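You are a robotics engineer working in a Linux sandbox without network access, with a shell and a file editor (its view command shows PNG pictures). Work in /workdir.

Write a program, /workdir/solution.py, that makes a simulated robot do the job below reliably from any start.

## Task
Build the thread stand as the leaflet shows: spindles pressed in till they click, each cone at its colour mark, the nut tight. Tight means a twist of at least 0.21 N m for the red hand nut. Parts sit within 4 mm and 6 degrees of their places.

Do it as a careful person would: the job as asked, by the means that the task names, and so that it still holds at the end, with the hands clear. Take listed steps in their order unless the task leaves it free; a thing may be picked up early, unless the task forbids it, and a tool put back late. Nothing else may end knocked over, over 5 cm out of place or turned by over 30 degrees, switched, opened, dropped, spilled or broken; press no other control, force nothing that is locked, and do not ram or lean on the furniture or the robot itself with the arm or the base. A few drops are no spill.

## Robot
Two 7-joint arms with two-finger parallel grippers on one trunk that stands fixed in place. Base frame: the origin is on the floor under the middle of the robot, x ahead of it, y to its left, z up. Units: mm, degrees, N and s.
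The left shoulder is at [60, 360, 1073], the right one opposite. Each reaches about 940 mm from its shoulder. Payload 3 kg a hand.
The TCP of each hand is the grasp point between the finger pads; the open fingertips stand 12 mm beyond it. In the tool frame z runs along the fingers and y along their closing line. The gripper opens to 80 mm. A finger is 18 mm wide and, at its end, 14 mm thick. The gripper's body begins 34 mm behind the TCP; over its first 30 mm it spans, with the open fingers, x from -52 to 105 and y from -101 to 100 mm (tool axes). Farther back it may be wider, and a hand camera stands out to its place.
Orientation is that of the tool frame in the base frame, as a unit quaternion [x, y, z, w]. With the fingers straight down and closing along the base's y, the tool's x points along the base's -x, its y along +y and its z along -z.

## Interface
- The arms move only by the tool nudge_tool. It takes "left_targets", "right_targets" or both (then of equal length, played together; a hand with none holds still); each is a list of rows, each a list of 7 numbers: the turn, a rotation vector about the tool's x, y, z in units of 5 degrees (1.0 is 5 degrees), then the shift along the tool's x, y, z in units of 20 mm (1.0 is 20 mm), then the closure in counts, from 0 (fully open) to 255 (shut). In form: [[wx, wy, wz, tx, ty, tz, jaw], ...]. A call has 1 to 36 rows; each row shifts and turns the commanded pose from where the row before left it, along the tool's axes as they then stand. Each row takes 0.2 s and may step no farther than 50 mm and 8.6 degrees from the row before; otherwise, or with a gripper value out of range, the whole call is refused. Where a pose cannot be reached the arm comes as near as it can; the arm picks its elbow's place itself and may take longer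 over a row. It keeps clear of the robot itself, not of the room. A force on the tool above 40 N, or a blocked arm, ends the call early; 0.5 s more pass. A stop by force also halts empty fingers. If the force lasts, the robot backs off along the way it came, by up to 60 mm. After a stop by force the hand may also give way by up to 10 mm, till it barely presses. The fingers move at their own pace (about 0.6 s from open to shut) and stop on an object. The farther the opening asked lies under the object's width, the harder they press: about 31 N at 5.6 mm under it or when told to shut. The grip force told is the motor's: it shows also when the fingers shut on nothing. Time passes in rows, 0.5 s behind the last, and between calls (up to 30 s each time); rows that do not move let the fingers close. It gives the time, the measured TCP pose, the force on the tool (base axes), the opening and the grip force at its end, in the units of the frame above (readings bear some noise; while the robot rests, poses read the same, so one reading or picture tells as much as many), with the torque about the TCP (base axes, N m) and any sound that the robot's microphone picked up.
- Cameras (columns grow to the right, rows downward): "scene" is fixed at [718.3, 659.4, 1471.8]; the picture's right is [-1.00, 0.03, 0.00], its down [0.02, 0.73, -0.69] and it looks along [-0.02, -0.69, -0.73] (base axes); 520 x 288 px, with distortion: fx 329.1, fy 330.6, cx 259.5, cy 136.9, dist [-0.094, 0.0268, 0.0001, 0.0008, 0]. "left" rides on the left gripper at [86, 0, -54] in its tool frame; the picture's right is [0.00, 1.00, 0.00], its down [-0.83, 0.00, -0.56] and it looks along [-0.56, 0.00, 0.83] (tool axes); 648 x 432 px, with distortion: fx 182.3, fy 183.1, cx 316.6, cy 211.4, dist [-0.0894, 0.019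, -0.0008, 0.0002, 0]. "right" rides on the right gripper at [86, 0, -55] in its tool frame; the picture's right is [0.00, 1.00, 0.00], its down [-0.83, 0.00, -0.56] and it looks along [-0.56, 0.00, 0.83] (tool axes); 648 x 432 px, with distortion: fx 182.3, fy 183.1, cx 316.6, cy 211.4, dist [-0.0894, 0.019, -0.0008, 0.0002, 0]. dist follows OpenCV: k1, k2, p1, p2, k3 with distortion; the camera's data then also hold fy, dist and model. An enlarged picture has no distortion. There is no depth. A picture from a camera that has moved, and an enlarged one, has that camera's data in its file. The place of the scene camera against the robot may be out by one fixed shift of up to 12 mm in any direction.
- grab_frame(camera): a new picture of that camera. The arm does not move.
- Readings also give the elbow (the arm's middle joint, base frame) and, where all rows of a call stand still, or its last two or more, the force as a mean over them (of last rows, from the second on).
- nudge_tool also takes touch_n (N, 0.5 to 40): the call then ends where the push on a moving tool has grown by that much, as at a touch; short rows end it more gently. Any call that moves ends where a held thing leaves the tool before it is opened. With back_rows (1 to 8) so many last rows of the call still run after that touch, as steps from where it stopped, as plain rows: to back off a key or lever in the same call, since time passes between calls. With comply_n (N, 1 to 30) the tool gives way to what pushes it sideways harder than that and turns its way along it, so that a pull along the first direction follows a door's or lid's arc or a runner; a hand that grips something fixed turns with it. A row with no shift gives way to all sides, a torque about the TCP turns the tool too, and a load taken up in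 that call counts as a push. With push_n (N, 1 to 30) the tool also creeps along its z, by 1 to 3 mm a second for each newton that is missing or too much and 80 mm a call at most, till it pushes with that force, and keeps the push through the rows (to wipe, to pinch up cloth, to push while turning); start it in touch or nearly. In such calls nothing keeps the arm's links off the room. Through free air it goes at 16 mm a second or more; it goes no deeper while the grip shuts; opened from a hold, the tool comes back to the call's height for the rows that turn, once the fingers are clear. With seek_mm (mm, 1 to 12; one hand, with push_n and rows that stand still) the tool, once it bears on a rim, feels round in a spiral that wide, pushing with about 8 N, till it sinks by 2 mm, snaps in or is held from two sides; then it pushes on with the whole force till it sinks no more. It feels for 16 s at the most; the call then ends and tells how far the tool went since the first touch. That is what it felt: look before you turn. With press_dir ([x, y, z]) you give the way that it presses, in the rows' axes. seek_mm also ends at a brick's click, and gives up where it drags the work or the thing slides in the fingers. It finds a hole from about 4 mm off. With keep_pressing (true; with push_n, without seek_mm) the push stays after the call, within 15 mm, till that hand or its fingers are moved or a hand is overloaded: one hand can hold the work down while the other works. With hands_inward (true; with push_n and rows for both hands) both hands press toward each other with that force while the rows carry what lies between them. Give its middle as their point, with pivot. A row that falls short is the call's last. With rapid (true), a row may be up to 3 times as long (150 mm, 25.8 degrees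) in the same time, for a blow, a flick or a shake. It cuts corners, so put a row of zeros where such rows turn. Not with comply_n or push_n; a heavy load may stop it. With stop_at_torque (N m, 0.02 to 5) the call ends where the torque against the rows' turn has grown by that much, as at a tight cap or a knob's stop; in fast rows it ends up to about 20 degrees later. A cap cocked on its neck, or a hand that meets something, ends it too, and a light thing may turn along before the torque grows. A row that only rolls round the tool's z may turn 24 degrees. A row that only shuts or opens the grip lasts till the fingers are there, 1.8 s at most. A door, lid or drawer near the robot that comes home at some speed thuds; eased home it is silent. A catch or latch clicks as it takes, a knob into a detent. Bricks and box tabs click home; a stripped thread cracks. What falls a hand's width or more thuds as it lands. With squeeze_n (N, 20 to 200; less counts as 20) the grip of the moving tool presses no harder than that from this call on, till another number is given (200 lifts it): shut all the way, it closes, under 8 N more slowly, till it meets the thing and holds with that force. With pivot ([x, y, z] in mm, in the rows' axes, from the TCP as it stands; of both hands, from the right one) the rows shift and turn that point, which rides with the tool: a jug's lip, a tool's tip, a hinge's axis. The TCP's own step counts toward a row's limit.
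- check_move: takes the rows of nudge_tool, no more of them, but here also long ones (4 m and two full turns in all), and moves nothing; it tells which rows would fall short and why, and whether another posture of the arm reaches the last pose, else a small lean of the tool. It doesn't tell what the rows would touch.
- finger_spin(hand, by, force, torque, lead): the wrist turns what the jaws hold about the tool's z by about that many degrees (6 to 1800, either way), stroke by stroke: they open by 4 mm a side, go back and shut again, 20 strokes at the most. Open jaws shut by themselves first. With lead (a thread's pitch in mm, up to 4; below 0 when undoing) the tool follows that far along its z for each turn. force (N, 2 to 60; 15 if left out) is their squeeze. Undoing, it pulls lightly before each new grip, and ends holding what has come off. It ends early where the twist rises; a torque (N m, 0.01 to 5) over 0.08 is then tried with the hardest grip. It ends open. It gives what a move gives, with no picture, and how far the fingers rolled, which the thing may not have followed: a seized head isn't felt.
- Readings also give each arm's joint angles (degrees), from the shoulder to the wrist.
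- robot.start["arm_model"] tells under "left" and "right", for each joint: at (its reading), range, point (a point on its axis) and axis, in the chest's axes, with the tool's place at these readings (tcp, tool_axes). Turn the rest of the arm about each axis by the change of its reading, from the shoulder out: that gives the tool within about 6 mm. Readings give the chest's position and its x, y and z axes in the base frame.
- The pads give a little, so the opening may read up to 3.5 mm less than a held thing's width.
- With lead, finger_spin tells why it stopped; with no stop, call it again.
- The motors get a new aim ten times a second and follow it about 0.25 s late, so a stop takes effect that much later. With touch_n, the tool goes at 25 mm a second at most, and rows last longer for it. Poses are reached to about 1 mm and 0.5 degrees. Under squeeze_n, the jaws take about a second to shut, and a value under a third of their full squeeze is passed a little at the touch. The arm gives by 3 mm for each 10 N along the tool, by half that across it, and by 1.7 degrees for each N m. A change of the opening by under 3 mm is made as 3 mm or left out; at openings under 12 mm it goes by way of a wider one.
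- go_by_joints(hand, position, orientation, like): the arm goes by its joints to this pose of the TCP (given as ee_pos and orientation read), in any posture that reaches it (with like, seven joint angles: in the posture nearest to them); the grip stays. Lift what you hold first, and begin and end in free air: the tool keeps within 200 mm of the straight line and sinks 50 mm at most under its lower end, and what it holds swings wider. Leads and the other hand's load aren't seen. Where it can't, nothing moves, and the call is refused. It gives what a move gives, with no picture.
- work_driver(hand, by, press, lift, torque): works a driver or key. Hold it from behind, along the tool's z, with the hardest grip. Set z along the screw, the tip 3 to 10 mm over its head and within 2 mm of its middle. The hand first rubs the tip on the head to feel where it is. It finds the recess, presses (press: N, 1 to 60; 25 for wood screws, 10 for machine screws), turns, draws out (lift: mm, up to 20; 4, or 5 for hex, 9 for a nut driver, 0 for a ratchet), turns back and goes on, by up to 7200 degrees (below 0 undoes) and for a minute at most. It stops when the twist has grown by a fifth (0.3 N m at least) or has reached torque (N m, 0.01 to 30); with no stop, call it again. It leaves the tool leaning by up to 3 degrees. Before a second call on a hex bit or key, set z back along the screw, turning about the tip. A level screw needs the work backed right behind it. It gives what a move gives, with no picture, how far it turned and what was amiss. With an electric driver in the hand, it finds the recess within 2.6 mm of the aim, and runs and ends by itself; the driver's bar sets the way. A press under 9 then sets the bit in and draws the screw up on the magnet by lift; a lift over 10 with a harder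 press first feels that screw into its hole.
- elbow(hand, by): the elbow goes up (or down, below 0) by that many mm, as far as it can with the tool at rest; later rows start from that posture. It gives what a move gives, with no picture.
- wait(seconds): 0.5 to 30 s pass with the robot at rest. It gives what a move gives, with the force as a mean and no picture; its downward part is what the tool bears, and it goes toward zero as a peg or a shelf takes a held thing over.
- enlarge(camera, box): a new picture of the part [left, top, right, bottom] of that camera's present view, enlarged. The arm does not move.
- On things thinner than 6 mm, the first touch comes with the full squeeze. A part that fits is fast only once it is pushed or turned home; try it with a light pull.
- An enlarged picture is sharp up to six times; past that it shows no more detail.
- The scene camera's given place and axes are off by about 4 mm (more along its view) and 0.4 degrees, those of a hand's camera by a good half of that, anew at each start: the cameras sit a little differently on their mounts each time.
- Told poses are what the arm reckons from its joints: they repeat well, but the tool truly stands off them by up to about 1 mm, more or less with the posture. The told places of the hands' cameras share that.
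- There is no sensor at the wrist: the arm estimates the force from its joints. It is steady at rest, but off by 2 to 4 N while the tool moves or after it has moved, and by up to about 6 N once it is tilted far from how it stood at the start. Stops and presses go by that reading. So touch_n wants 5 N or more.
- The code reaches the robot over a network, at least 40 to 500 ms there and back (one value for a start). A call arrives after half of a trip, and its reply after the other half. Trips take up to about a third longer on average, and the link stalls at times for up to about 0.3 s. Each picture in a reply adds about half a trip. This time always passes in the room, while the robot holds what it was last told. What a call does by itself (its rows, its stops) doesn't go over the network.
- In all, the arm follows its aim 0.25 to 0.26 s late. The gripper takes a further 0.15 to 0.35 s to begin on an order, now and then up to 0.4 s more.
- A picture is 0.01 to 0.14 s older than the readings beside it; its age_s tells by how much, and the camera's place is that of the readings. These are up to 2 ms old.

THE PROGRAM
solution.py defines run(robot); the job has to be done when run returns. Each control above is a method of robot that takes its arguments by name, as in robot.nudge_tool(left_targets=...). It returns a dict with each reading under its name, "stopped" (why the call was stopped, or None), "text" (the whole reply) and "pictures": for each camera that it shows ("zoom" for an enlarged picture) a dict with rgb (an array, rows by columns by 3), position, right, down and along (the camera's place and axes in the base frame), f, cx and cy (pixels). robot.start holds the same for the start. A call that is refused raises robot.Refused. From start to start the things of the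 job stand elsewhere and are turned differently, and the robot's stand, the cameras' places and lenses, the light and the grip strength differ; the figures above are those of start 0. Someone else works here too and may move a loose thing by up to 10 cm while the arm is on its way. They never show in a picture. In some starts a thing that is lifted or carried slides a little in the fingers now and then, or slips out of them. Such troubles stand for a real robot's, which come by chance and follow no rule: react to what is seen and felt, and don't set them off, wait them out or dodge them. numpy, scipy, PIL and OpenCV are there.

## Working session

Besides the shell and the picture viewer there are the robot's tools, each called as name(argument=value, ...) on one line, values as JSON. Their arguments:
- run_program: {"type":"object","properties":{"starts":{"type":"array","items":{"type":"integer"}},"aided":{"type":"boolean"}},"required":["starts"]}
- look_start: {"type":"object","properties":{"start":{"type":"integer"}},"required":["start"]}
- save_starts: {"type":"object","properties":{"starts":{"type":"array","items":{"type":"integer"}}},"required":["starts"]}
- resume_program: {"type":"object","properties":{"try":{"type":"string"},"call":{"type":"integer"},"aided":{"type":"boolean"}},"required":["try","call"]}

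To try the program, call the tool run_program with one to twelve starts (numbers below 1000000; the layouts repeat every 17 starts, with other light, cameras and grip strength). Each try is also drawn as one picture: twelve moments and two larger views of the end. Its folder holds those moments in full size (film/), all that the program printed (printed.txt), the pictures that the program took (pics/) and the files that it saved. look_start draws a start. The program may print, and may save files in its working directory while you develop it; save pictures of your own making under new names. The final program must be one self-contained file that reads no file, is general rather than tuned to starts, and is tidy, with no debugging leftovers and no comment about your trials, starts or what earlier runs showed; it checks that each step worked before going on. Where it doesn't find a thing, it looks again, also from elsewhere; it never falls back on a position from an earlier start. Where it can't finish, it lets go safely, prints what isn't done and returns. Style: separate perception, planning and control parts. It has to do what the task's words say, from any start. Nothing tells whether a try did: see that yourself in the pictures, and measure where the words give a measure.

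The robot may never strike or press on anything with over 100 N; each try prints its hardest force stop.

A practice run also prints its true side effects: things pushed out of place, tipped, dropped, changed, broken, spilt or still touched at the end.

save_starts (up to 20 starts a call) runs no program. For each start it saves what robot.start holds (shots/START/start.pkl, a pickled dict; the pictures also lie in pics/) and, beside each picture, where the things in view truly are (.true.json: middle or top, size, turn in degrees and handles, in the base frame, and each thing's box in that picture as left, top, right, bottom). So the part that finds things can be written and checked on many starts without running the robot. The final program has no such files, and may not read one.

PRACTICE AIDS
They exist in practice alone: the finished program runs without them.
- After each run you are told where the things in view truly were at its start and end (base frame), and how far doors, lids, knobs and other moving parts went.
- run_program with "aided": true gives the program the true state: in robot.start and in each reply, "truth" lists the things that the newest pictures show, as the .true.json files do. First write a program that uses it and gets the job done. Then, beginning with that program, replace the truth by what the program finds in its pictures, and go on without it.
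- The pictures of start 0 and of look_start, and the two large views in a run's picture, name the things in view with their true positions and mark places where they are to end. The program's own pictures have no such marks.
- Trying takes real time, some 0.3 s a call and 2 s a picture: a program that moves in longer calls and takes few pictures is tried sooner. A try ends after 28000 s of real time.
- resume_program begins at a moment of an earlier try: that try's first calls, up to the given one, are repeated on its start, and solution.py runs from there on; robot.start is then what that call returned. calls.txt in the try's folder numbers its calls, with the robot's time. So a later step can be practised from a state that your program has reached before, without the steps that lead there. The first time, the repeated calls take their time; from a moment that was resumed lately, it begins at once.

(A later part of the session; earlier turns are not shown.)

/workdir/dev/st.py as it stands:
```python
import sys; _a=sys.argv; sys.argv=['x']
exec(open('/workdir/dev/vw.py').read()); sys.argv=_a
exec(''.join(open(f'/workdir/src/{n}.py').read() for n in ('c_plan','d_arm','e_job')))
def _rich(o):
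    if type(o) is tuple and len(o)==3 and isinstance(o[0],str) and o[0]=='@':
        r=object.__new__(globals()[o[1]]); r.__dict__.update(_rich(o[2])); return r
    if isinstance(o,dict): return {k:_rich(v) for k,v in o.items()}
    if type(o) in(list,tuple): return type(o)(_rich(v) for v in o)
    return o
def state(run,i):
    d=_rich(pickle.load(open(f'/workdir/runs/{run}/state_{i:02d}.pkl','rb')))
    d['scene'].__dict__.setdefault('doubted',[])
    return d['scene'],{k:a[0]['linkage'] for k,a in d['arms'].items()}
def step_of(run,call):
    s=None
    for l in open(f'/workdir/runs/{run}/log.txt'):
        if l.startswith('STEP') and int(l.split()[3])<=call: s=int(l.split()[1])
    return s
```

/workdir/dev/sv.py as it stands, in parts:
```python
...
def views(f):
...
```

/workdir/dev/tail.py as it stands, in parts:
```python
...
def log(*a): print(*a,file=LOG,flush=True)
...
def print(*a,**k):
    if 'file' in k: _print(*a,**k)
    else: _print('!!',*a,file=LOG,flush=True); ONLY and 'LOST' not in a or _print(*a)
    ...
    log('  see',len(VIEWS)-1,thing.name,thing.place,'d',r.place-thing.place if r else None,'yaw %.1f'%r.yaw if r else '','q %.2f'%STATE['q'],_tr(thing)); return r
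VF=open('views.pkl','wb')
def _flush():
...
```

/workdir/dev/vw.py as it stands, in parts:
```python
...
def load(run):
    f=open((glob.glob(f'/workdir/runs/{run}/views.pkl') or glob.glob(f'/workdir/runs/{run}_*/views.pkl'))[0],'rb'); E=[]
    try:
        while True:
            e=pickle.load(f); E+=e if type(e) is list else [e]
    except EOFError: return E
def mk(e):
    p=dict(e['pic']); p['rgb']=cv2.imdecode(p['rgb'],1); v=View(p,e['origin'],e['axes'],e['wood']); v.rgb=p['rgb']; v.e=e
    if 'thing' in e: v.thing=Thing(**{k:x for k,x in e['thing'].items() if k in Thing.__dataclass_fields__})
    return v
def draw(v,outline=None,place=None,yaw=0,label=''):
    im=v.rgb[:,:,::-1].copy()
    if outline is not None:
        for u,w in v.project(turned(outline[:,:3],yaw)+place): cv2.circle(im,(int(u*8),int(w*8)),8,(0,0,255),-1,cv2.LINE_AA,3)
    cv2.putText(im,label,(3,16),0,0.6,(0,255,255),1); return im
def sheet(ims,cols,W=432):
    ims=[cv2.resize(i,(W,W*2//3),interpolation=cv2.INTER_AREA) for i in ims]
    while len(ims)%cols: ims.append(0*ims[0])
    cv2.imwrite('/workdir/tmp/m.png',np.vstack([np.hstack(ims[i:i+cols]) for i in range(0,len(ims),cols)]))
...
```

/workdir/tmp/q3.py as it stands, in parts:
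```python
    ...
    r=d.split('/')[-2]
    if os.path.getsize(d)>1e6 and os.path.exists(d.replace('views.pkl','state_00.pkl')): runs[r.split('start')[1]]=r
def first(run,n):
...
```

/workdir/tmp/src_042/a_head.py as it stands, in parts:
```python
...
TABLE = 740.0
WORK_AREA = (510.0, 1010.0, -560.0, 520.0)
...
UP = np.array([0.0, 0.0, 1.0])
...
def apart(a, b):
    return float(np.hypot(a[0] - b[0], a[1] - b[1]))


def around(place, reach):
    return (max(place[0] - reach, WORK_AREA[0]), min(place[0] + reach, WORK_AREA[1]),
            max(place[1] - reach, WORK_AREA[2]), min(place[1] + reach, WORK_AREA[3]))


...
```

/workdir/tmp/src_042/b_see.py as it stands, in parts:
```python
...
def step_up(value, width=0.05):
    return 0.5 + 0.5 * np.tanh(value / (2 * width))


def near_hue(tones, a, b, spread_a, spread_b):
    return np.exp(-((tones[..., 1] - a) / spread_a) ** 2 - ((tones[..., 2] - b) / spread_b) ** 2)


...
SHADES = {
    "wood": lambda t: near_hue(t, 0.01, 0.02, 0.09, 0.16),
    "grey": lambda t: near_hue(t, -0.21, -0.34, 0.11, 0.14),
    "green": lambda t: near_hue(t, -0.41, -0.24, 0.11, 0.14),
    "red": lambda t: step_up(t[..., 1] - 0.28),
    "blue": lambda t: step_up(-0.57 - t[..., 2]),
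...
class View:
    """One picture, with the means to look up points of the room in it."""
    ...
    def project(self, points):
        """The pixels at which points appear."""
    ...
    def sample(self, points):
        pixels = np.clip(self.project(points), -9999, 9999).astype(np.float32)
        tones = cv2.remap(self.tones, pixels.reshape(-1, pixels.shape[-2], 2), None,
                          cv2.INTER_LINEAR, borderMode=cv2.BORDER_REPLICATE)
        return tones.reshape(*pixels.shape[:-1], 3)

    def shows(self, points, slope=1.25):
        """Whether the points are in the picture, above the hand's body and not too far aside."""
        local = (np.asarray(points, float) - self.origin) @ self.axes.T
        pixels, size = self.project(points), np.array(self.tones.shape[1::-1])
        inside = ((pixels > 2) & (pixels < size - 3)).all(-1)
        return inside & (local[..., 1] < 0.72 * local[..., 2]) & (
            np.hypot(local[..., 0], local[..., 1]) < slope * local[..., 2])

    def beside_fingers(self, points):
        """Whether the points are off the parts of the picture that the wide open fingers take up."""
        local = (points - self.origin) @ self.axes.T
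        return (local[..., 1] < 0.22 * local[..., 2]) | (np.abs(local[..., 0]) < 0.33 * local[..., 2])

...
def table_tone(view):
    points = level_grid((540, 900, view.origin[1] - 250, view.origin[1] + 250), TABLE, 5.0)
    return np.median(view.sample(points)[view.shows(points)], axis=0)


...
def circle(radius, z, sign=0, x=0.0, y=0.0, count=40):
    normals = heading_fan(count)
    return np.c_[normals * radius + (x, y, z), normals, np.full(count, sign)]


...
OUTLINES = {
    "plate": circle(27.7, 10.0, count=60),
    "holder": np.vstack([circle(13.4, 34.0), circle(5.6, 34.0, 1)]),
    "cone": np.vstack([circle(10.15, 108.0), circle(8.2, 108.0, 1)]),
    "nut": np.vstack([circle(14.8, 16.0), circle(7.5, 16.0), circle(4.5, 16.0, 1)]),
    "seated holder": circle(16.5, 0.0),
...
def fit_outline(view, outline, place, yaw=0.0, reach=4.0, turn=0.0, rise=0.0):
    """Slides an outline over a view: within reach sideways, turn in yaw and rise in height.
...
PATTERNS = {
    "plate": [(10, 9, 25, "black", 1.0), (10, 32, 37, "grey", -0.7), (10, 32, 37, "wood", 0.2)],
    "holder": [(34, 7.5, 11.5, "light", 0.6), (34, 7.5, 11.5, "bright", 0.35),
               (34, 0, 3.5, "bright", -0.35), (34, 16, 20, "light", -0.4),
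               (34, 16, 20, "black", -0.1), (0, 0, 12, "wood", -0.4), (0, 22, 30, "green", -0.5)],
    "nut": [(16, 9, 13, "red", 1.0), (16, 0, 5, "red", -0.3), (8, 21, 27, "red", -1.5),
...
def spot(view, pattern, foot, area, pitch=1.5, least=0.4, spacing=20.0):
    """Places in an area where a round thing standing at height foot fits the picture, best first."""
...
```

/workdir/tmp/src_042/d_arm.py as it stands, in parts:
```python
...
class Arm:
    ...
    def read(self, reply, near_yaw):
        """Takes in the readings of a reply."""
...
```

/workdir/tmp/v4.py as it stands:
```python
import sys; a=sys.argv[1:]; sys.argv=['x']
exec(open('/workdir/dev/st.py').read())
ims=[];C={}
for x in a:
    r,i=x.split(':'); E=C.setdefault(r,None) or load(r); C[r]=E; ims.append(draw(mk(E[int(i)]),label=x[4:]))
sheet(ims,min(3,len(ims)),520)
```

```bash
cd /workdir && cat > tmp/q2.py <<'E'
import sys; a=sys.argv[1:]
exec(open('/workdir/dev/st.py').read())
np.set_printoptions(precision=2,suppress=True,linewidth=200)
E=load(a[0])
for i in map(int,a[2:]):
    v=mk(E[i]); 
    T=[t for t in E[i]['truth'] or [] if a[1]+' thread cone' in t['name']]
    for t in T:
        c=t['name'].split()[0]; p=np.r_[t['centre'][:2],TABLE]
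        s=spot(v,PATTERNS[c],TABLE,around(p,20),least=0.1)
        if s:
            pl,_,q=fit_outline(v,OUTLINES['cone'],s[0][0])
            print(i,c,p,s[0][0]-p,'score %.2f q %.2f'%(s[0][1],q), np.median(v.sample(circle(14.0,98.0)[:,:3]+pl),0),
              [round(float(SHADES[sh](v.sample(circle((r0+r1)/2,z)[:,:3]+pl)).mean()),2) for z,r0,r1,sh,w in PATTERNS[c]], 'wood',E[i]['wood'])
E
python3 tmp/q2.py 042_start84 white 2 5 6 7 88 94 96 98; python3 tmp/q2.py 042_start81 white 2 5; python3 tmp/q2.py 042_start80 white 2; python3 tmp/v4.py 042_start84:2 042_start81:2 042_start85:2; head -14 runs/042_start85/log.txt | cut -c1-150; head -14 runs/042_start81/log.txt | cut -c1-150
```

```text
2 white [794. 256. 740.] [ 4.  -0.5  0. ] score 0.49 q 0.83 [ 0.42 -0.28 -0.38] [0.61, 0.63, 0.49, 0.43, 0.0, 0.12, 0.3] wood [5.12 0.28 0.42]
5 white [794. 256. 740.] [ 4.  -0.5  0. ] score 0.50 q 0.84 [ 0.42 -0.28 -0.37] [0.59, 0.63, 0.54, 0.44, 0.0, 0.13, 0.3] wood [5.12 0.28 0.42]
7 white [794. 256. 740.] [ 2.5 -2.   0. ] score 0.36 q 0.84 [ 0.3  -0.2  -0.26] [0.18, 0.22, 0.35, 0.79, 0.0, 0.11, 0.03] wood [5.12 0.28 0.42]
88 white [794. 256. 740.] [ 1.  -0.5  0. ] score 0.21 q 0.80 [ 0.26 -0.19 -0.27] [0.0, 0.0, 0.2, 0.6, 0.0, 0.0, 0.06] wood [5.12 0.28 0.42]
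96 white [794. 256. 740.] [ 1.  -0.5  0. ] score 0.38 q 0.84 [ 0.32 -0.21 -0.26] [0.21, 0.24, 0.37, 0.8, 0.0, 0.11, 0.04] wood [5.12 0.28 0.42]
98 white [794. 256. 740.] [1.  5.5 0. ] score 0.53 q 0.79 [ 0.38 -0.28 -0.28] [0.51, 0.83, 0.76, 0.42, 0.0, 0.23, 0.28] wood [5.12 0.28 0.42]
2 white [836. 232. 740.] [2.5 1.  0. ] score 0.76 q 0.76 [ 0.5  -0.2  -0.27] [0.85, 0.8, 0.77, 0.91, 0.0, 0.17, 0.3] wood [4.85 0.27 0.39]
5 white [836. 232. 740.] [2.5 1.  0. ] score 0.76 q 0.76 [ 0.55 -0.2  -0.27] [0.85, 0.8, 0.77, 0.91, 0.0, 0.18, 0.31] wood [4.85 0.27 0.39]
2 white [805. 225. 740.] [2.5 1.  0. ] score 0.73 q 0.82 [ 0.49 -0.19 -0.28] [0.73, 0.75, 0.76, 0.94, 0.0, 0.17, 0.3] wood [5.05 0.19 0.32]
    1 l [ 690.  230. 1010.    0.   25.] e [-0.3 -0.1 -0.3  0.1 -0. ] F [ 0.1 -1.6 -0.4] T 0.15 g 80.1 q11,5,-14,22  
    2 r [ 690. -230. 1010.    0.   25.] e [-0.7  0.3  0.8  0.1 -0. ] F [-1.   4.  -0.1] T -0.24 g 80.1 q11,12,-17,23  
  survey 2 s0 p1 h4 c4 m0 b1 n0
  survey 3 s4 p4 h4 c4 m0 b1 n0
    9 l [ 700.  480. 1050.   20.   20.] e [ 0.1 -0.1  0.4 -0.  -0.1] F [0.  0.8 1. ] T -0.08 g 80.1 q10,-1,-5,35  
    10 r [ 784.9 -349.5 1030.     0.8   35. ] e [ 0.2 -0.   0.1  0.2  0.1] F [-2.   2.5  0.7] T 0.0 g 80.1 q21,13,-12,14  
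    11 r grip 80.0 80.1 [ 785.  -349.4 1030.1    1.    35.1] F [-2.   2.5  0.6] T -0.01 
  survey 4 s4 p4 h4 c4 m0 b1 n0
    13 r [ 700. -480. 1050.  -20.   20.] e [ 0.1  0.5 -0.2  0.1 -0.1] F [-0.5  3.1  0.3] T -0.03 g 80.1 q10,8,-8,35  
    14 l [ 690.  230. 1010.    0.   25.] e [-0.2  0.2  0.3 -0.  -0. ] F [ 1.1  1.8 -0.3] T -0.07 g 80.1 q11,7,-15,23  
    15 l grip 80.0 80.1 [ 689.8  230.3 1010.4   -0.    25. ] F [ 1.1  1.8 -0.3] T -0.08 
  survey 5 s4 p4 h4 c4 m1 b1 n1
    17 l [ 776.    30.4 1000.   -24.7   35. ] e [ 0.2  0.3 -0.2 -0.1  0. ] F [1.6 0.3 1.7] T 0.07 g 80.1 q34,13,-18,18  
  see 6 socket [811.3  14.1 740. ] d [-1.  -0.7  0. ] yaw 0.5 q 0.69 [([803.0, 13.0], [740.0, 784.0], -90.0, 0)]
    1 l [ 690.  230. 1010.    0.   25.] e [ 0.2  0.1  0.3 -0.1 -0. ] F [-1.1  2.   0. ] T -0.13 g 80.1 q11,6,-15,23  
    2 r [ 690. -230. 1010.    0.   25.] e [-0.2 -0.7  0.2 -0.1 -0.2] F [-2.5  1.9  2.2] T 0.06 g 80.1 q11,9,-16,23  
  survey 2 s1 p2 h4 c3 m0 b1 n1
  survey 3 s6 p4 h4 c3 m0 b1 n1
    9 l [ 700.  480. 1050.   20.   20.] e [-0.9  0.  -0.7 -0.  -0. ] F [-1.6  0.  -0.2] T -0.24 g 80.1 q10,0,-5,35  
    10 r [ 802.7 -292.9 1030.     5.2   35. ] e [ 0.1 -0.3 -0.3  0.2 -0.1] F [-0.8  2.9 -0.7] T -0.24 g 80.1 q24,12,-13,16  
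    11 r grip 80.0 80.1 [ 802.8 -293.1 1029.8    5.3   34.9] F [-0.8  2.9 -0.8] T -0.24 
  survey 4 s6 p4 h4 c3 m0 b1 n1
    13 r [ 700. -480. 1050.  -20.   20.] e [-0.4  0.1  0.2  0.2  0. ] F [-1.3  1.4  0. ] T 0.06 g 80.1 q10,6,-7,35  
    14 l [ 690.  230. 1010.    0.   25.] e [ 0.1  0.  -0.1  0.1  0.1] F [-2.6  1.4  0.5] T -0.12 g 80.1 q11,8,-16,22  
    15 l grip 80.0 80.1 [ 690.1  230.  1010.     0.1   25.1] F [-2.6  1.3  0.5] T -0.12 
  survey 5 s4 p4 h4 c3 m1 b1 n1
    17 l [ 700.  480. 1050.   20.   20.] e [ 0.3  0.2 -0.2 -0.1 -0.2] F [-1.1  1.8 -1.1] T -0.25 g 80.1 q10,1,-6,35  
    18 r [ 690. -230. 1010.    0.   25.] e [-0.3  0.1  0.  -0.  -0. ] F [-0.7  1.6  0.1] T -0.26 g 80.1 q11,14,-19,23  
```

View /workdir/tmp/m.png

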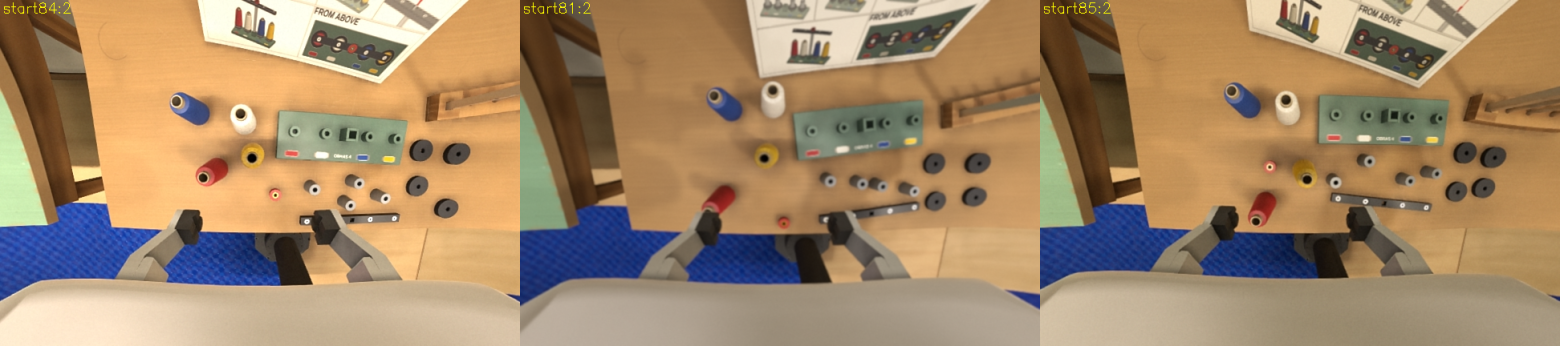

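save_starts(starts=[200,201,202,203,204,205,206,207,208,209,210,211,212,213,214,215,216,217,218,219])

```text
shots/200: start.pkl, pics/000_scene.true.json, pics/000_right.true.json, pics/000_left.true.json
shots/201: start.pkl, pics/000_scene.true.json, pics/000_right.true.json, pics/000_left.true.json
shots/202: start.pkl, pics/000_scene.true.json, pics/000_right.true.json, pics/000_left.true.json
shots/203: start.pkl, pics/000_scene.true.json, pics/000_right.true.json, pics/000_left.true.json
shots/204: start.pkl, pics/000_scene.true.json, pics/000_right.true.json, pics/000_left.true.json
shots/205: start.pkl, pics/000_scene.true.json, pics/000_right.true.json, pics/000_left.true.json
shots/206: start.pkl, pics/000_scene.true.json, pics/000_right.true.json, pics/000_left.true.json
shots/207: start.pkl, pics/000_scene.true.json, pics/000_right.true.json, pics/000_left.true.json
shots/208: start.pkl, pics/000_scene.true.json, pics/000_right.true.json, pics/000_left.true.json
shots/209: start.pkl, pics/000_scene.true.json, pics/000_right.true.json, pics/000_left.true.json
shots/210: start.pkl, pics/000_scene.true.json, pics/000_right.true.json, pics/000_left.true.json
shots/211: start.pkl, pics/000_scene.true.json, pics/000_right.true.json, pics/000_left.true.json
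shots/212: start.pkl, pics/000_scene.true.json, pics/000_right.true.json, pics/000_left.true.json
shots/213: start.pkl, pics/000_scene.true.json, pics/000_right.true.json, pics/000_left.true.json
shots/214: start.pkl, pics/000_scene.true.json, pics/000_right.true.json, pics/000_left.true.json
shots/215: start.pkl, pics/000_scene.true.json, pics/000_right.true.json, pics/000_left.true.json
shots/216: start.pkl, pics/000_scene.true.json, pics/000_right.true.json, pics/000_left.true.json
shots/217: start.pkl, pics/000_scene.true.json, pics/000_right.true.json, pics/000_left.true.json
shots/218: start.pkl, pics/000_scene.true.json, pics/000_right.true.json, pics/000_left.true.json
shots/219: start.pkl, pics/000_scene.true.json, pics/000_right.true.json, pics/000_left.true.json
```

```bash
cd /workdir; ls shots | tr '\n' ' '; ls shots/200 shots/200/pics; head -c 700 shots/200/pics/*left.true.json
```

```text
0 1 10 11 12 13 14 15 16 2 200 201 202 203 204 205 206 207 208 209 210 211 212 213 214 215 216 217 218 219 3 4 5 6 7 8 9 shots/200:
pics
start.pkl

shots/200/pics:
000_left.json
000_left.png
000_left.true.json
000_right.json
000_right.png
000_right.true.json
000_scene.json
000_scene.png
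000_scene.true.json
{"time_s": 0.0, "things": [{"name": "stand base", "centre": [785.0, 22.0, 762.0], "size": [320.0, 110.0, 44.0], "yaw": -83.0, "tilt": 0, "foot_top_z": [740.0, 784.0], "box": [200, 233, 337, 275]}, {"name": "black cone plate", "centre": [597.0, -220.0, 745.0], "size": [56.0, 56.0, 10.0], "yaw": -69.0, "tilt": 0, "foot_top_z": [740.0, 750.0], "box": [124, 174, 156, 202]}, {"name": "cone holder", "centre": [665.0, 99.0, 757.0], "size": [33.0, 31.0, 34.0], "yaw": -120.0, "tilt": 0, "foot_top_z": [740.0, 774.0], "box": [290, 209, 307, 231]}, {"name": "red thread cone", "centre": [624.0, 354.0, 794.0], "size": [54.0, 54.0, 108.0], "yaw": -78.0, "tilt": 0, "foot_top_z": [740.0, 848.0], "box": [413,
```

save_starts(starts=[220,221,222,223,224,225,226,227,228,229,230,231,232,233,234,235,236,237,238,239])

```text
shots/220: start.pkl, pics/000_scene.true.json, pics/000_right.true.json, pics/000_left.true.json
shots/221: start.pkl, pics/000_scene.true.json, pics/000_right.true.json, pics/000_left.true.json
shots/222: start.pkl, pics/000_scene.true.json, pics/000_right.true.json, pics/000_left.true.json
shots/223: start.pkl, pics/000_scene.true.json, pics/000_right.true.json, pics/000_left.true.json
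shots/224: start.pkl, pics/000_scene.true.json, pics/000_right.true.json, pics/000_left.true.json
shots/225: start.pkl, pics/000_scene.true.json, pics/000_right.true.json, pics/000_left.true.json
shots/226: start.pkl, pics/000_scene.true.json, pics/000_right.true.json, pics/000_left.true.json
shots/227: start.pkl, pics/000_scene.true.json, pics/000_right.true.json, pics/000_left.true.json
shots/228: start.pkl, pics/000_scene.true.json, pics/000_right.true.json, pics/000_left.true.json
shots/229: start.pkl, pics/000_scene.true.json, pics/000_right.true.json, pics/000_left.true.json
shots/230: start.pkl, pics/000_scene.true.json, pics/000_right.true.json, pics/000_left.true.json
shots/231: start.pkl, pics/000_scene.true.json, pics/000_right.true.json, pics/000_left.true.json
shots/232: start.pkl, pics/000_scene.true.json, pics/000_right.true.json, pics/000_left.true.json
shots/233: start.pkl, pics/000_scene.true.json, pics/000_right.true.json, pics/000_left.true.json
shots/234: start.pkl, pics/000_scene.true.json, pics/000_right.true.json, pics/000_left.true.json
shots/235: start.pkl, pics/000_scene.true.json, pics/000_right.true.json, pics/000_left.true.json
shots/236: start.pkl, pics/000_scene.true.json, pics/000_right.true.json, pics/000_left.true.json
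shots/237: start.pkl, pics/000_scene.true.json, pics/000_right.true.json, pics/000_left.true.json
shots/238: start.pkl, pics/000_scene.true.json, pics/000_right.true.json, pics/000_left.true.json
shots/239: start.pkl, pics/000_scene.true.json, pics/000_right.true.json, pics/000_left.true.json
```

save_starts(starts=[240,241,242,243,244,245,246,247,248,249,250,251,252,253,254,255,256,257,258,259])

```text
shots/240: start.pkl, pics/000_scene.true.json, pics/000_right.true.json, pics/000_left.true.json
shots/241: start.pkl, pics/000_scene.true.json, pics/000_right.true.json, pics/000_left.true.json
shots/242: start.pkl, pics/000_scene.true.json, pics/000_right.true.json, pics/000_left.true.json
shots/243: start.pkl, pics/000_scene.true.json, pics/000_right.true.json, pics/000_left.true.json
shots/244: start.pkl, pics/000_scene.true.json, pics/000_right.true.json, pics/000_left.true.json
shots/245: start.pkl, pics/000_scene.true.json, pics/000_right.true.json, pics/000_left.true.json
shots/246: start.pkl, pics/000_scene.true.json, pics/000_right.true.json, pics/000_left.true.json
shots/247: start.pkl, pics/000_scene.true.json, pics/000_right.true.json, pics/000_left.true.json
shots/248: start.pkl, pics/000_scene.true.json, pics/000_right.true.json, pics/000_left.true.json
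shots/249: start.pkl, pics/000_scene.true.json, pics/000_right.true.json, pics/000_left.true.json
shots/250: start.pkl, pics/000_scene.true.json, pics/000_right.true.json, pics/000_left.true.json
shots/251: start.pkl, pics/000_scene.true.json, pics/000_right.true.json, pics/000_left.true.json
shots/252: start.pkl, pics/000_scene.true.json, pics/000_right.true.json, pics/000_left.true.json
shots/253: start.pkl, pics/000_scene.true.json, pics/000_right.true.json, pics/000_left.true.json
shots/254: start.pkl, pics/000_scene.true.json, pics/000_right.true.json, pics/000_left.true.json
shots/255: start.pkl, pics/000_scene.true.json, pics/000_right.true.json, pics/000_left.true.json
shots/256: start.pkl, pics/000_scene.true.json, pics/000_right.true.json, pics/000_left.true.json
shots/257: start.pkl, pics/000_scene.true.json, pics/000_right.true.json, pics/000_left.true.json
shots/258: start.pkl, pics/000_scene.true.json, pics/000_right.true.json, pics/000_left.true.json
shots/259: start.pkl, pics/000_scene.true.json, pics/000_right.true.json, pics/000_left.true.json
```

save_starts(starts=[260,261,262,263,264,265,266,267,268,269,270,271,272,273,274,275,276,277,278,279])

```text
shots/260: start.pkl, pics/000_scene.true.json, pics/000_right.true.json, pics/000_left.true.json
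shots/261: start.pkl, pics/000_scene.true.json, pics/000_right.true.json, pics/000_left.true.json
shots/262: start.pkl, pics/000_scene.true.json, pics/000_right.true.json, pics/000_left.true.json
shots/263: start.pkl, pics/000_scene.true.json, pics/000_right.true.json, pics/000_left.true.json
shots/264: start.pkl, pics/000_scene.true.json, pics/000_right.true.json, pics/000_left.true.json
shots/265: start.pkl, pics/000_scene.true.json, pics/000_right.true.json, pics/000_left.true.json
shots/266: start.pkl, pics/000_scene.true.json, pics/000_right.true.json, pics/000_left.true.json
shots/267: start.pkl, pics/000_scene.true.json, pics/000_right.true.json, pics/000_left.true.json
shots/268: start.pkl, pics/000_scene.true.json, pics/000_right.true.json, pics/000_left.true.json
shots/269: start.pkl, pics/000_scene.true.json, pics/000_right.true.json, pics/000_left.true.json
shots/270: start.pkl, pics/000_scene.true.json, pics/000_right.true.json, pics/000_left.true.json
shots/271: start.pkl, pics/000_scene.true.json, pics/000_right.true.json, pics/000_left.true.json
shots/272: start.pkl, pics/000_scene.true.json, pics/000_right.true.json, pics/000_left.true.json
shots/273: start.pkl, pics/000_scene.true.json, pics/000_right.true.json, pics/000_left.true.json
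shots/274: start.pkl, pics/000_scene.true.json, pics/000_right.true.json, pics/000_left.true.json
shots/275: start.pkl, pics/000_scene.true.json, pics/000_right.true.json, pics/000_left.true.json
shots/276: start.pkl, pics/000_scene.true.json, pics/000_right.true.json, pics/000_left.true.json
shots/277: start.pkl, pics/000_scene.true.json, pics/000_right.true.json, pics/000_left.true.json
shots/278: start.pkl, pics/000_scene.true.json, pics/000_right.true.json, pics/000_left.true.json
shots/279: start.pkl, pics/000_scene.true.json, pics/000_right.true.json, pics/000_left.true.json
```

save_starts(starts=[280,281,282,283,284,285,286,287,288,289,290,291,292,293,294,295,296,297,298,84])

```text
shots/280: start.pkl, pics/000_scene.true.json, pics/000_right.true.json, pics/000_left.true.json
shots/281: start.pkl, pics/000_scene.true.json, pics/000_right.true.json, pics/000_left.true.json
shots/282: start.pkl, pics/000_scene.true.json, pics/000_right.true.json, pics/000_left.true.json
shots/283: start.pkl, pics/000_scene.true.json, pics/000_right.true.json, pics/000_left.true.json
shots/284: start.pkl, pics/000_scene.true.json, pics/000_right.true.json, pics/000_left.true.json
shots/285: start.pkl, pics/000_scene.true.json, pics/000_right.true.json, pics/000_left.true.json
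shots/286: start.pkl, pics/000_scene.true.json, pics/000_right.true.json, pics/000_left.true.json
shots/287: start.pkl, pics/000_scene.true.json, pics/000_right.true.json, pics/000_left.true.json
shots/288: start.pkl, pics/000_scene.true.json, pics/000_right.true.json, pics/000_left.true.json
shots/289: start.pkl, pics/000_scene.true.json, pics/000_right.true.json, pics/000_left.true.json
shots/290: start.pkl, pics/000_scene.true.json, pics/000_right.true.json, pics/000_left.true.json
shots/291: start.pkl, pics/000_scene.true.json, pics/000_right.true.json, pics/000_left.true.json
shots/292: start.pkl, pics/000_scene.true.json, pics/000_right.true.json, pics/000_left.true.json
shots/293: start.pkl, pics/000_scene.true.json, pics/000_right.true.json, pics/000_left.true.json
shots/294: start.pkl, pics/000_scene.true.json, pics/000_right.true.json, pics/000_left.true.json
shots/295: start.pkl, pics/000_scene.true.json, pics/000_right.true.json, pics/000_left.true.json
shots/296: start.pkl, pics/000_scene.true.json, pics/000_right.true.json, pics/000_left.true.json
shots/297: start.pkl, pics/000_scene.true.json, pics/000_right.true.json, pics/000_left.true.json
shots/298: start.pkl, pics/000_scene.true.json, pics/000_right.true.json, pics/000_left.true.json
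shots/84: start.pkl, pics/000_scene.true.json, pics/000_right.true.json, pics/000_left.true.json
```

```bash
cd /workdir && cat > tmp/q7.py <<'E'
exec(open('/workdir/dev/st.py').read())
import json
def shot(n,side):
    s=pickle.load(open(f'/workdir/shots/{n}/start.pkl','rb')); p=s['pictures'][side]
    ax=np.array([p[a] for a in('right','down','along')],float)
    v=View(p,p['position'],ax); w=table_tone(v); v=View(p,p['position'],ax,w); v.rgb=p['rgb']; v.wood=w
    v.truth=json.load(open(f'/workdir/shots/{n}/pics/000_{side}.true.json'))['things']
    return v
NS=sorted(map(int,os.listdir('/workdir/shots')))
if __name__=='__main__':
    W=[(n,s,shot(n,s).wood) for n in NS for s in('left','right')]
    A=np.array([w[2] for w in W]); print(np.percentile(A,[0,1,5,25,50,75,95,99,100],axis=0).T)
    for k in range(3):
        o=np.argsort(A[:,k]); print(k,'low',[(W[i][0],W[i][1][0],round(float(A[i,k]),2)) for i in o[:5]],'high',[(W[i][0],W[i][1][0],round(float(A[i,k]),2)) for i in o[-8:]])
    o=np.argsort(A[:,0]); o=[i for i in o if W[i][1]=='left']
    sheet([draw(shot(*W[i][:2]),label=str(W[i][0])) for i in o[:2]+o[-4:]],3,520)
E
python3 tmp/q7.py
```

```text
[[4.43 4.48 4.54 4.68 4.77 4.86 4.97 5.01 5.16]
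 [0.18 0.19 0.2  0.24 0.26 0.28 0.31 0.34 0.35]
 [0.26 0.32 0.35 0.39 0.42 0.45 0.49 0.51 0.53]]
0 low [(206, 'l', 4.43), (269, 'l', 4.47), (233, 'r', 4.48), (274, 'l', 4.48), (1, 'l', 4.49)] high [(226, 'l', 4.98), (209, 'r', 4.99), (279, 'r', 4.99), (254, 'r', 5.0), (295, 'l', 5.0), (203, 'r', 5.02), (246, 'l', 5.03), (84, 'l', 5.16)]
1 low [(237, 'r', 0.18), (263, 'r', 0.19), (266, 'l', 0.19), (245, 'r', 0.2), (237, 'l', 0.2)] high [(259, 'l', 0.31), (234, 'r', 0.32), (0, 'l', 0.32), (262, 'r', 0.33), (219, 'r', 0.33), (286, 'r', 0.34), (288, 'l', 0.34), (12, 'l', 0.35)]
2 low [(254, 'r', 0.26), (223, 'l', 0.32), (223, 'r', 0.32), (7, 'l', 0.32), (263, 'r', 0.33)] high [(249, 'l', 0.49), (278, 'r', 0.49), (286, 'r', 0.5), (241, 'r', 0.5), (251, 'r', 0.5), (249, 'r', 0.51), (274, 'r', 0.52), (227, 'r', 0.53)]
```

View /workdir/tmp/m.png

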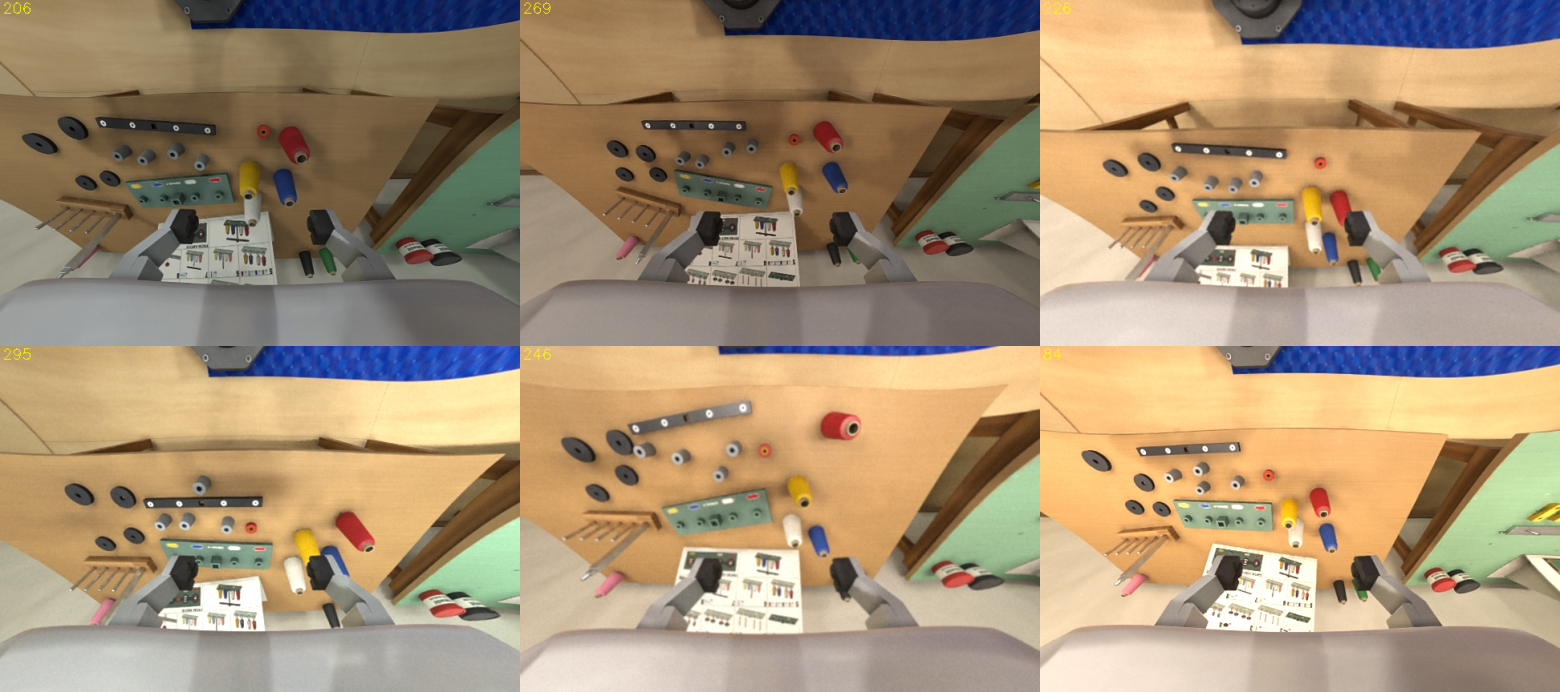

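```bash
cd /workdir && cat > tmp/ds.py <<'E'
exec(open('/workdir/dev/st.py').read())
import multiprocessing as mp
runs={}
for d in sorted(glob.glob('/workdir/runs/0[234]*_start*/views.pkl')):
    r=d.split('/')[-2]
    if os.path.getsize(d)>1e6 and os.path.exists(d.replace('views.pkl','state_00.pkl')):
        k=r.split('start')[1]
        if k not in runs or os.path.getsize(d)>0.7*os.path.getsize(f'/workdir/runs/{runs[k]}/views.pkl'): runs[k]=r
out=[]
for k,r in runs.items():
    E=load(r); idx=[int(l.split()[1]) for l in open(f'/workdir/runs/{r}/log.txt') if l.startswith('  survey')]
    idx=[i for i in idx if i<len(E) and E[i] and E[i]['truth']]
    left=[i for i in idx[3:] if E[i]['side']=='left' and E[i]['origin'][1]>60]
    pick=idx[:3]+left[::max(1,len(left)//3)][:4]
    if k=='84': pick+=[7,88,94,96,98,100]
    out+=[(r,i,E[i]) for i in sorted(set(pick))]
pickle.dump(out,open('/workdir/tmp/ds.pkl','wb')); print(len(runs),len(out))
E
time python3 tmp/ds.py; cat > tmp/q8.py <<'E'
exec(open('/workdir/dev/st.py').read())
import multiprocessing as mp
cv2.setNumThreads(1)
DS=pickle.load(open('/workdir/tmp/ds.pkl','rb'))
burnt=lambda t,b: SHADES['paper'](t)*step_up(t[...,0]-b)
SHADES['w1']=lambda t: np.maximum(SHADES['white'](t),burnt(t,0.3))
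SHADES['pale']=lambda t: np.maximum(near_hue(t,-0.18,-0.24,0.13,0.19)*step_up(t[...,0]+0.2),burnt(t,0.3))
def pat(side,top,w=(0.25,0.25,0.2,0.3),neg=None):
    neg=neg or top
    return [(8,20,24,side,w[0]),(40,17,20,side,w[1]),(70,15,17,side,w[2]),(98,12,15,top,w[3]),(108,0,6,neg,-0.3),(2,31,35,neg,-0.2),(98,21,25,neg,-0.2)]
V={'v0':PATTERNS['white'],'v1':pat('w1','w1'),'v2':pat('pale','w1'),'v3':pat('pale','w1',(0.15,0.15,0.2,0.5)),'v4':pat('w1','w1',(0.15,0.15,0.2,0.5)),'v5':pat('pale','w1',(0.15,0.15,0.2,0.5),'pale')}
def job(j):
    r,i,e=DS[j]; v=mk(e); out=[]
    T=[t for t in e['truth'] if 'white thread' in t['name'] and t['tilt']<3]
    for n,P in V.items():
        got=False
        for p,s in spot(v,P,TABLE,WORK_AREA,least=0.35)[:5]:
            p,_,q=fit_outline(v,OUTLINES['cone'],p)
            ok=any(apart(t['centre'],p)<14 and t['centre'][2]<800 for t in T); got|=ok
            up=any(t['centre'][2]>800 and np.linalg.norm(v.project(np.r_[t['centre'][:2],t['centre'][2]+54])-v.project(p+108*UP))<12 for t in T)
            if not up: out.append((n,r,i,ok,s,q,p))
        for t in T:
            p=np.r_[t['centre'][:2],TABLE]
            if not got and t['centre'][2]<800 and v.shows(p,1.0) and v.shows(p+108*UP,1.0) and v.beside_fingers(p+108*UP): out.append((n,r,i,True,0,0,p))
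    return out
if __name__=='__main__':
    with mp.Pool(2) as P: R=sum(P.map(job,range(len(DS))),[])
    pickle.dump(R,open('/workdir/tmp/q8.pkl','wb'))
    for n in V:
        T=[r for r in R if r[0]==n and r[3]]; F=[r for r in R if r[0]==n and not r[3] and r[5]>=0.64]
        print(n,len(T),'true pct',np.percentile([r[4] for r in T],[0,2,5,10,25,50]),'lookout min',sorted(round(r[4],2) for r in T if r[2]==2)[:4],'84:',[round(r[4],2) for r in T if r[1].endswith('t84')])
        print('    false',[(round(r[4],2),round(r[5],2)) for r in sorted(F,key=lambda r:-r[4])[:8]])
E
time timeout 560 python3 tmp/q8.py
```

```text
82 538
real	0m6.407s
user	0m2.517s
sys	0m2.772s

real	9m20.017s
user	0m0.553s
sys	0m0.191s
```

```bash
cd /workdir; ps aux | grep python | head; wc -l src/*; cat tmp/q8.py; cat tmp/ds.py
```

```text
agent    16410  0.0  0.0   4320  2652 ?        S    20:07   0:00 grep python
   167 src/a_head.py
   563 src/b_see.py
   641 src/c_plan.py
   149 src/d_arm.py
   563 src/e_job.py
  2083 total
exec(open('/workdir/dev/st.py').read())
import multiprocessing as mp
cv2.setNumThreads(1)
DS=pickle.load(open('/workdir/tmp/ds.pkl','rb'))
burnt=lambda t,b: SHADES['paper'](t)*step_up(t[...,0]-b)
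SHADES['w1']=lambda t: np.maximum(SHADES['white'](t),burnt(t,0.3))
SHADES['pale']=lambda t: np.maximum(near_hue(t,-0.18,-0.24,0.13,0.19)*step_up(t[...,0]+0.2),burnt(t,0.3))
def pat(side,top,w=(0.25,0.25,0.2,0.3),neg=None):
    neg=neg or top
    return [(8,20,24,side,w[0]),(40,17,20,side,w[1]),(70,15,17,side,w[2]),(98,12,15,top,w[3]),(108,0,6,neg,-0.3),(2,31,35,neg,-0.2),(98,21,25,neg,-0.2)]
V={'v0':PATTERNS['white'],'v1':pat('w1','w1'),'v2':pat('pale','w1'),'v3':pat('pale','w1',(0.15,0.15,0.2,0.5)),'v4':pat('w1','w1',(0.15,0.15,0.2,0.5)),'v5':pat('pale','w1',(0.15,0.15,0.2,0.5),'pale')}
def job(j):
    r,i,e=DS[j]; v=mk(e); out=[]
    T=[t for t in e['truth'] if 'white thread' in t['name'] and t['tilt']<3]
    for n,P in V.items():
        got=False
        for p,s in spot(v,P,TABLE,WORK_AREA,least=0.35)[:5]:
            p,_,q=fit_outline(v,OUTLINES['cone'],p)
            ok=any(apart(t['centre'],p)<14 and t['centre'][2]<800 for t in T); got|=ok
            up=any(t['centre'][2]>800 and np.linalg.norm(v.project(np.r_[t['centre'][:2],t['centre'][2]+54])-v.project(p+108*UP))<12 for t in T)
            if not up: out.append((n,r,i,ok,s,q,p))
        for t in T:
            p=np.r_[t['centre'][:2],TABLE]
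            if not got and t['centre'][2]<800 and v.shows(p,1.0) and v.shows(p+108*UP,1.0) and v.beside_fingers(p+108*UP): out.append((n,r,i,True,0,0,p))
    return out
if __name__=='__main__':
    with mp.Pool(2) as P: R=sum(P.map(job,range(len(DS))),[])
    pickle.dump(R,open('/workdir/tmp/q8.pkl','wb'))
    for n in V:
        T=[r for r in R if r[0]==n and r[3]]; F=[r for r in R if r[0]==n and not r[3] and r[5]>=0.64]
        print(n,len(T),'true pct',np.percentile([r[4] for r in T],[0,2,5,10,25,50]),'lookout min',sorted(round(r[4],2) for r in T if r[2]==2)[:4],'84:',[round(r[4],2) for r in T if r[1].endswith('t84')])
        print('    false',[(round(r[4],2),round(r[5],2)) for r in sorted(F,key=lambda r:-r[4])[:8]])
exec(open('/workdir/dev/st.py').read())
import multiprocessing as mp
runs={}
for d in sorted(glob.glob('/workdir/runs/0[234]*_start*/views.pkl')):
    r=d.split('/')[-2]
    if os.path.getsize(d)>1e6 and os.path.exists(d.replace('views.pkl','state_00.pkl')):
        k=r.split('start')[1]
        if k not in runs or os.path.getsize(d)>0.7*os.path.getsize(f'/workdir/runs/{runs[k]}/views.pkl'): runs[k]=r
out=[]
for k,r in runs.items():
    E=load(r); idx=[int(l.split()[1]) for l in open(f'/workdir/runs/{r}/log.txt') if l.startswith('  survey')]
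    idx=[i for i in idx if i<len(E) and E[i] and E[i]['truth']]
    left=[i for i in idx[3:] if E[i]['side']=='left' and E[i]['origin'][1]>60]
    pick=idx[:3]+left[::max(1,len(left)//3)][:4]
    if k=='84': pick+=[7,88,94,96,98,100]
    out+=[(r,i,E[i]) for i in sorted(set(pick))]
pickle.dump(out,open('/workdir/tmp/ds.pkl','wb')); print(len(runs),len(out))
```

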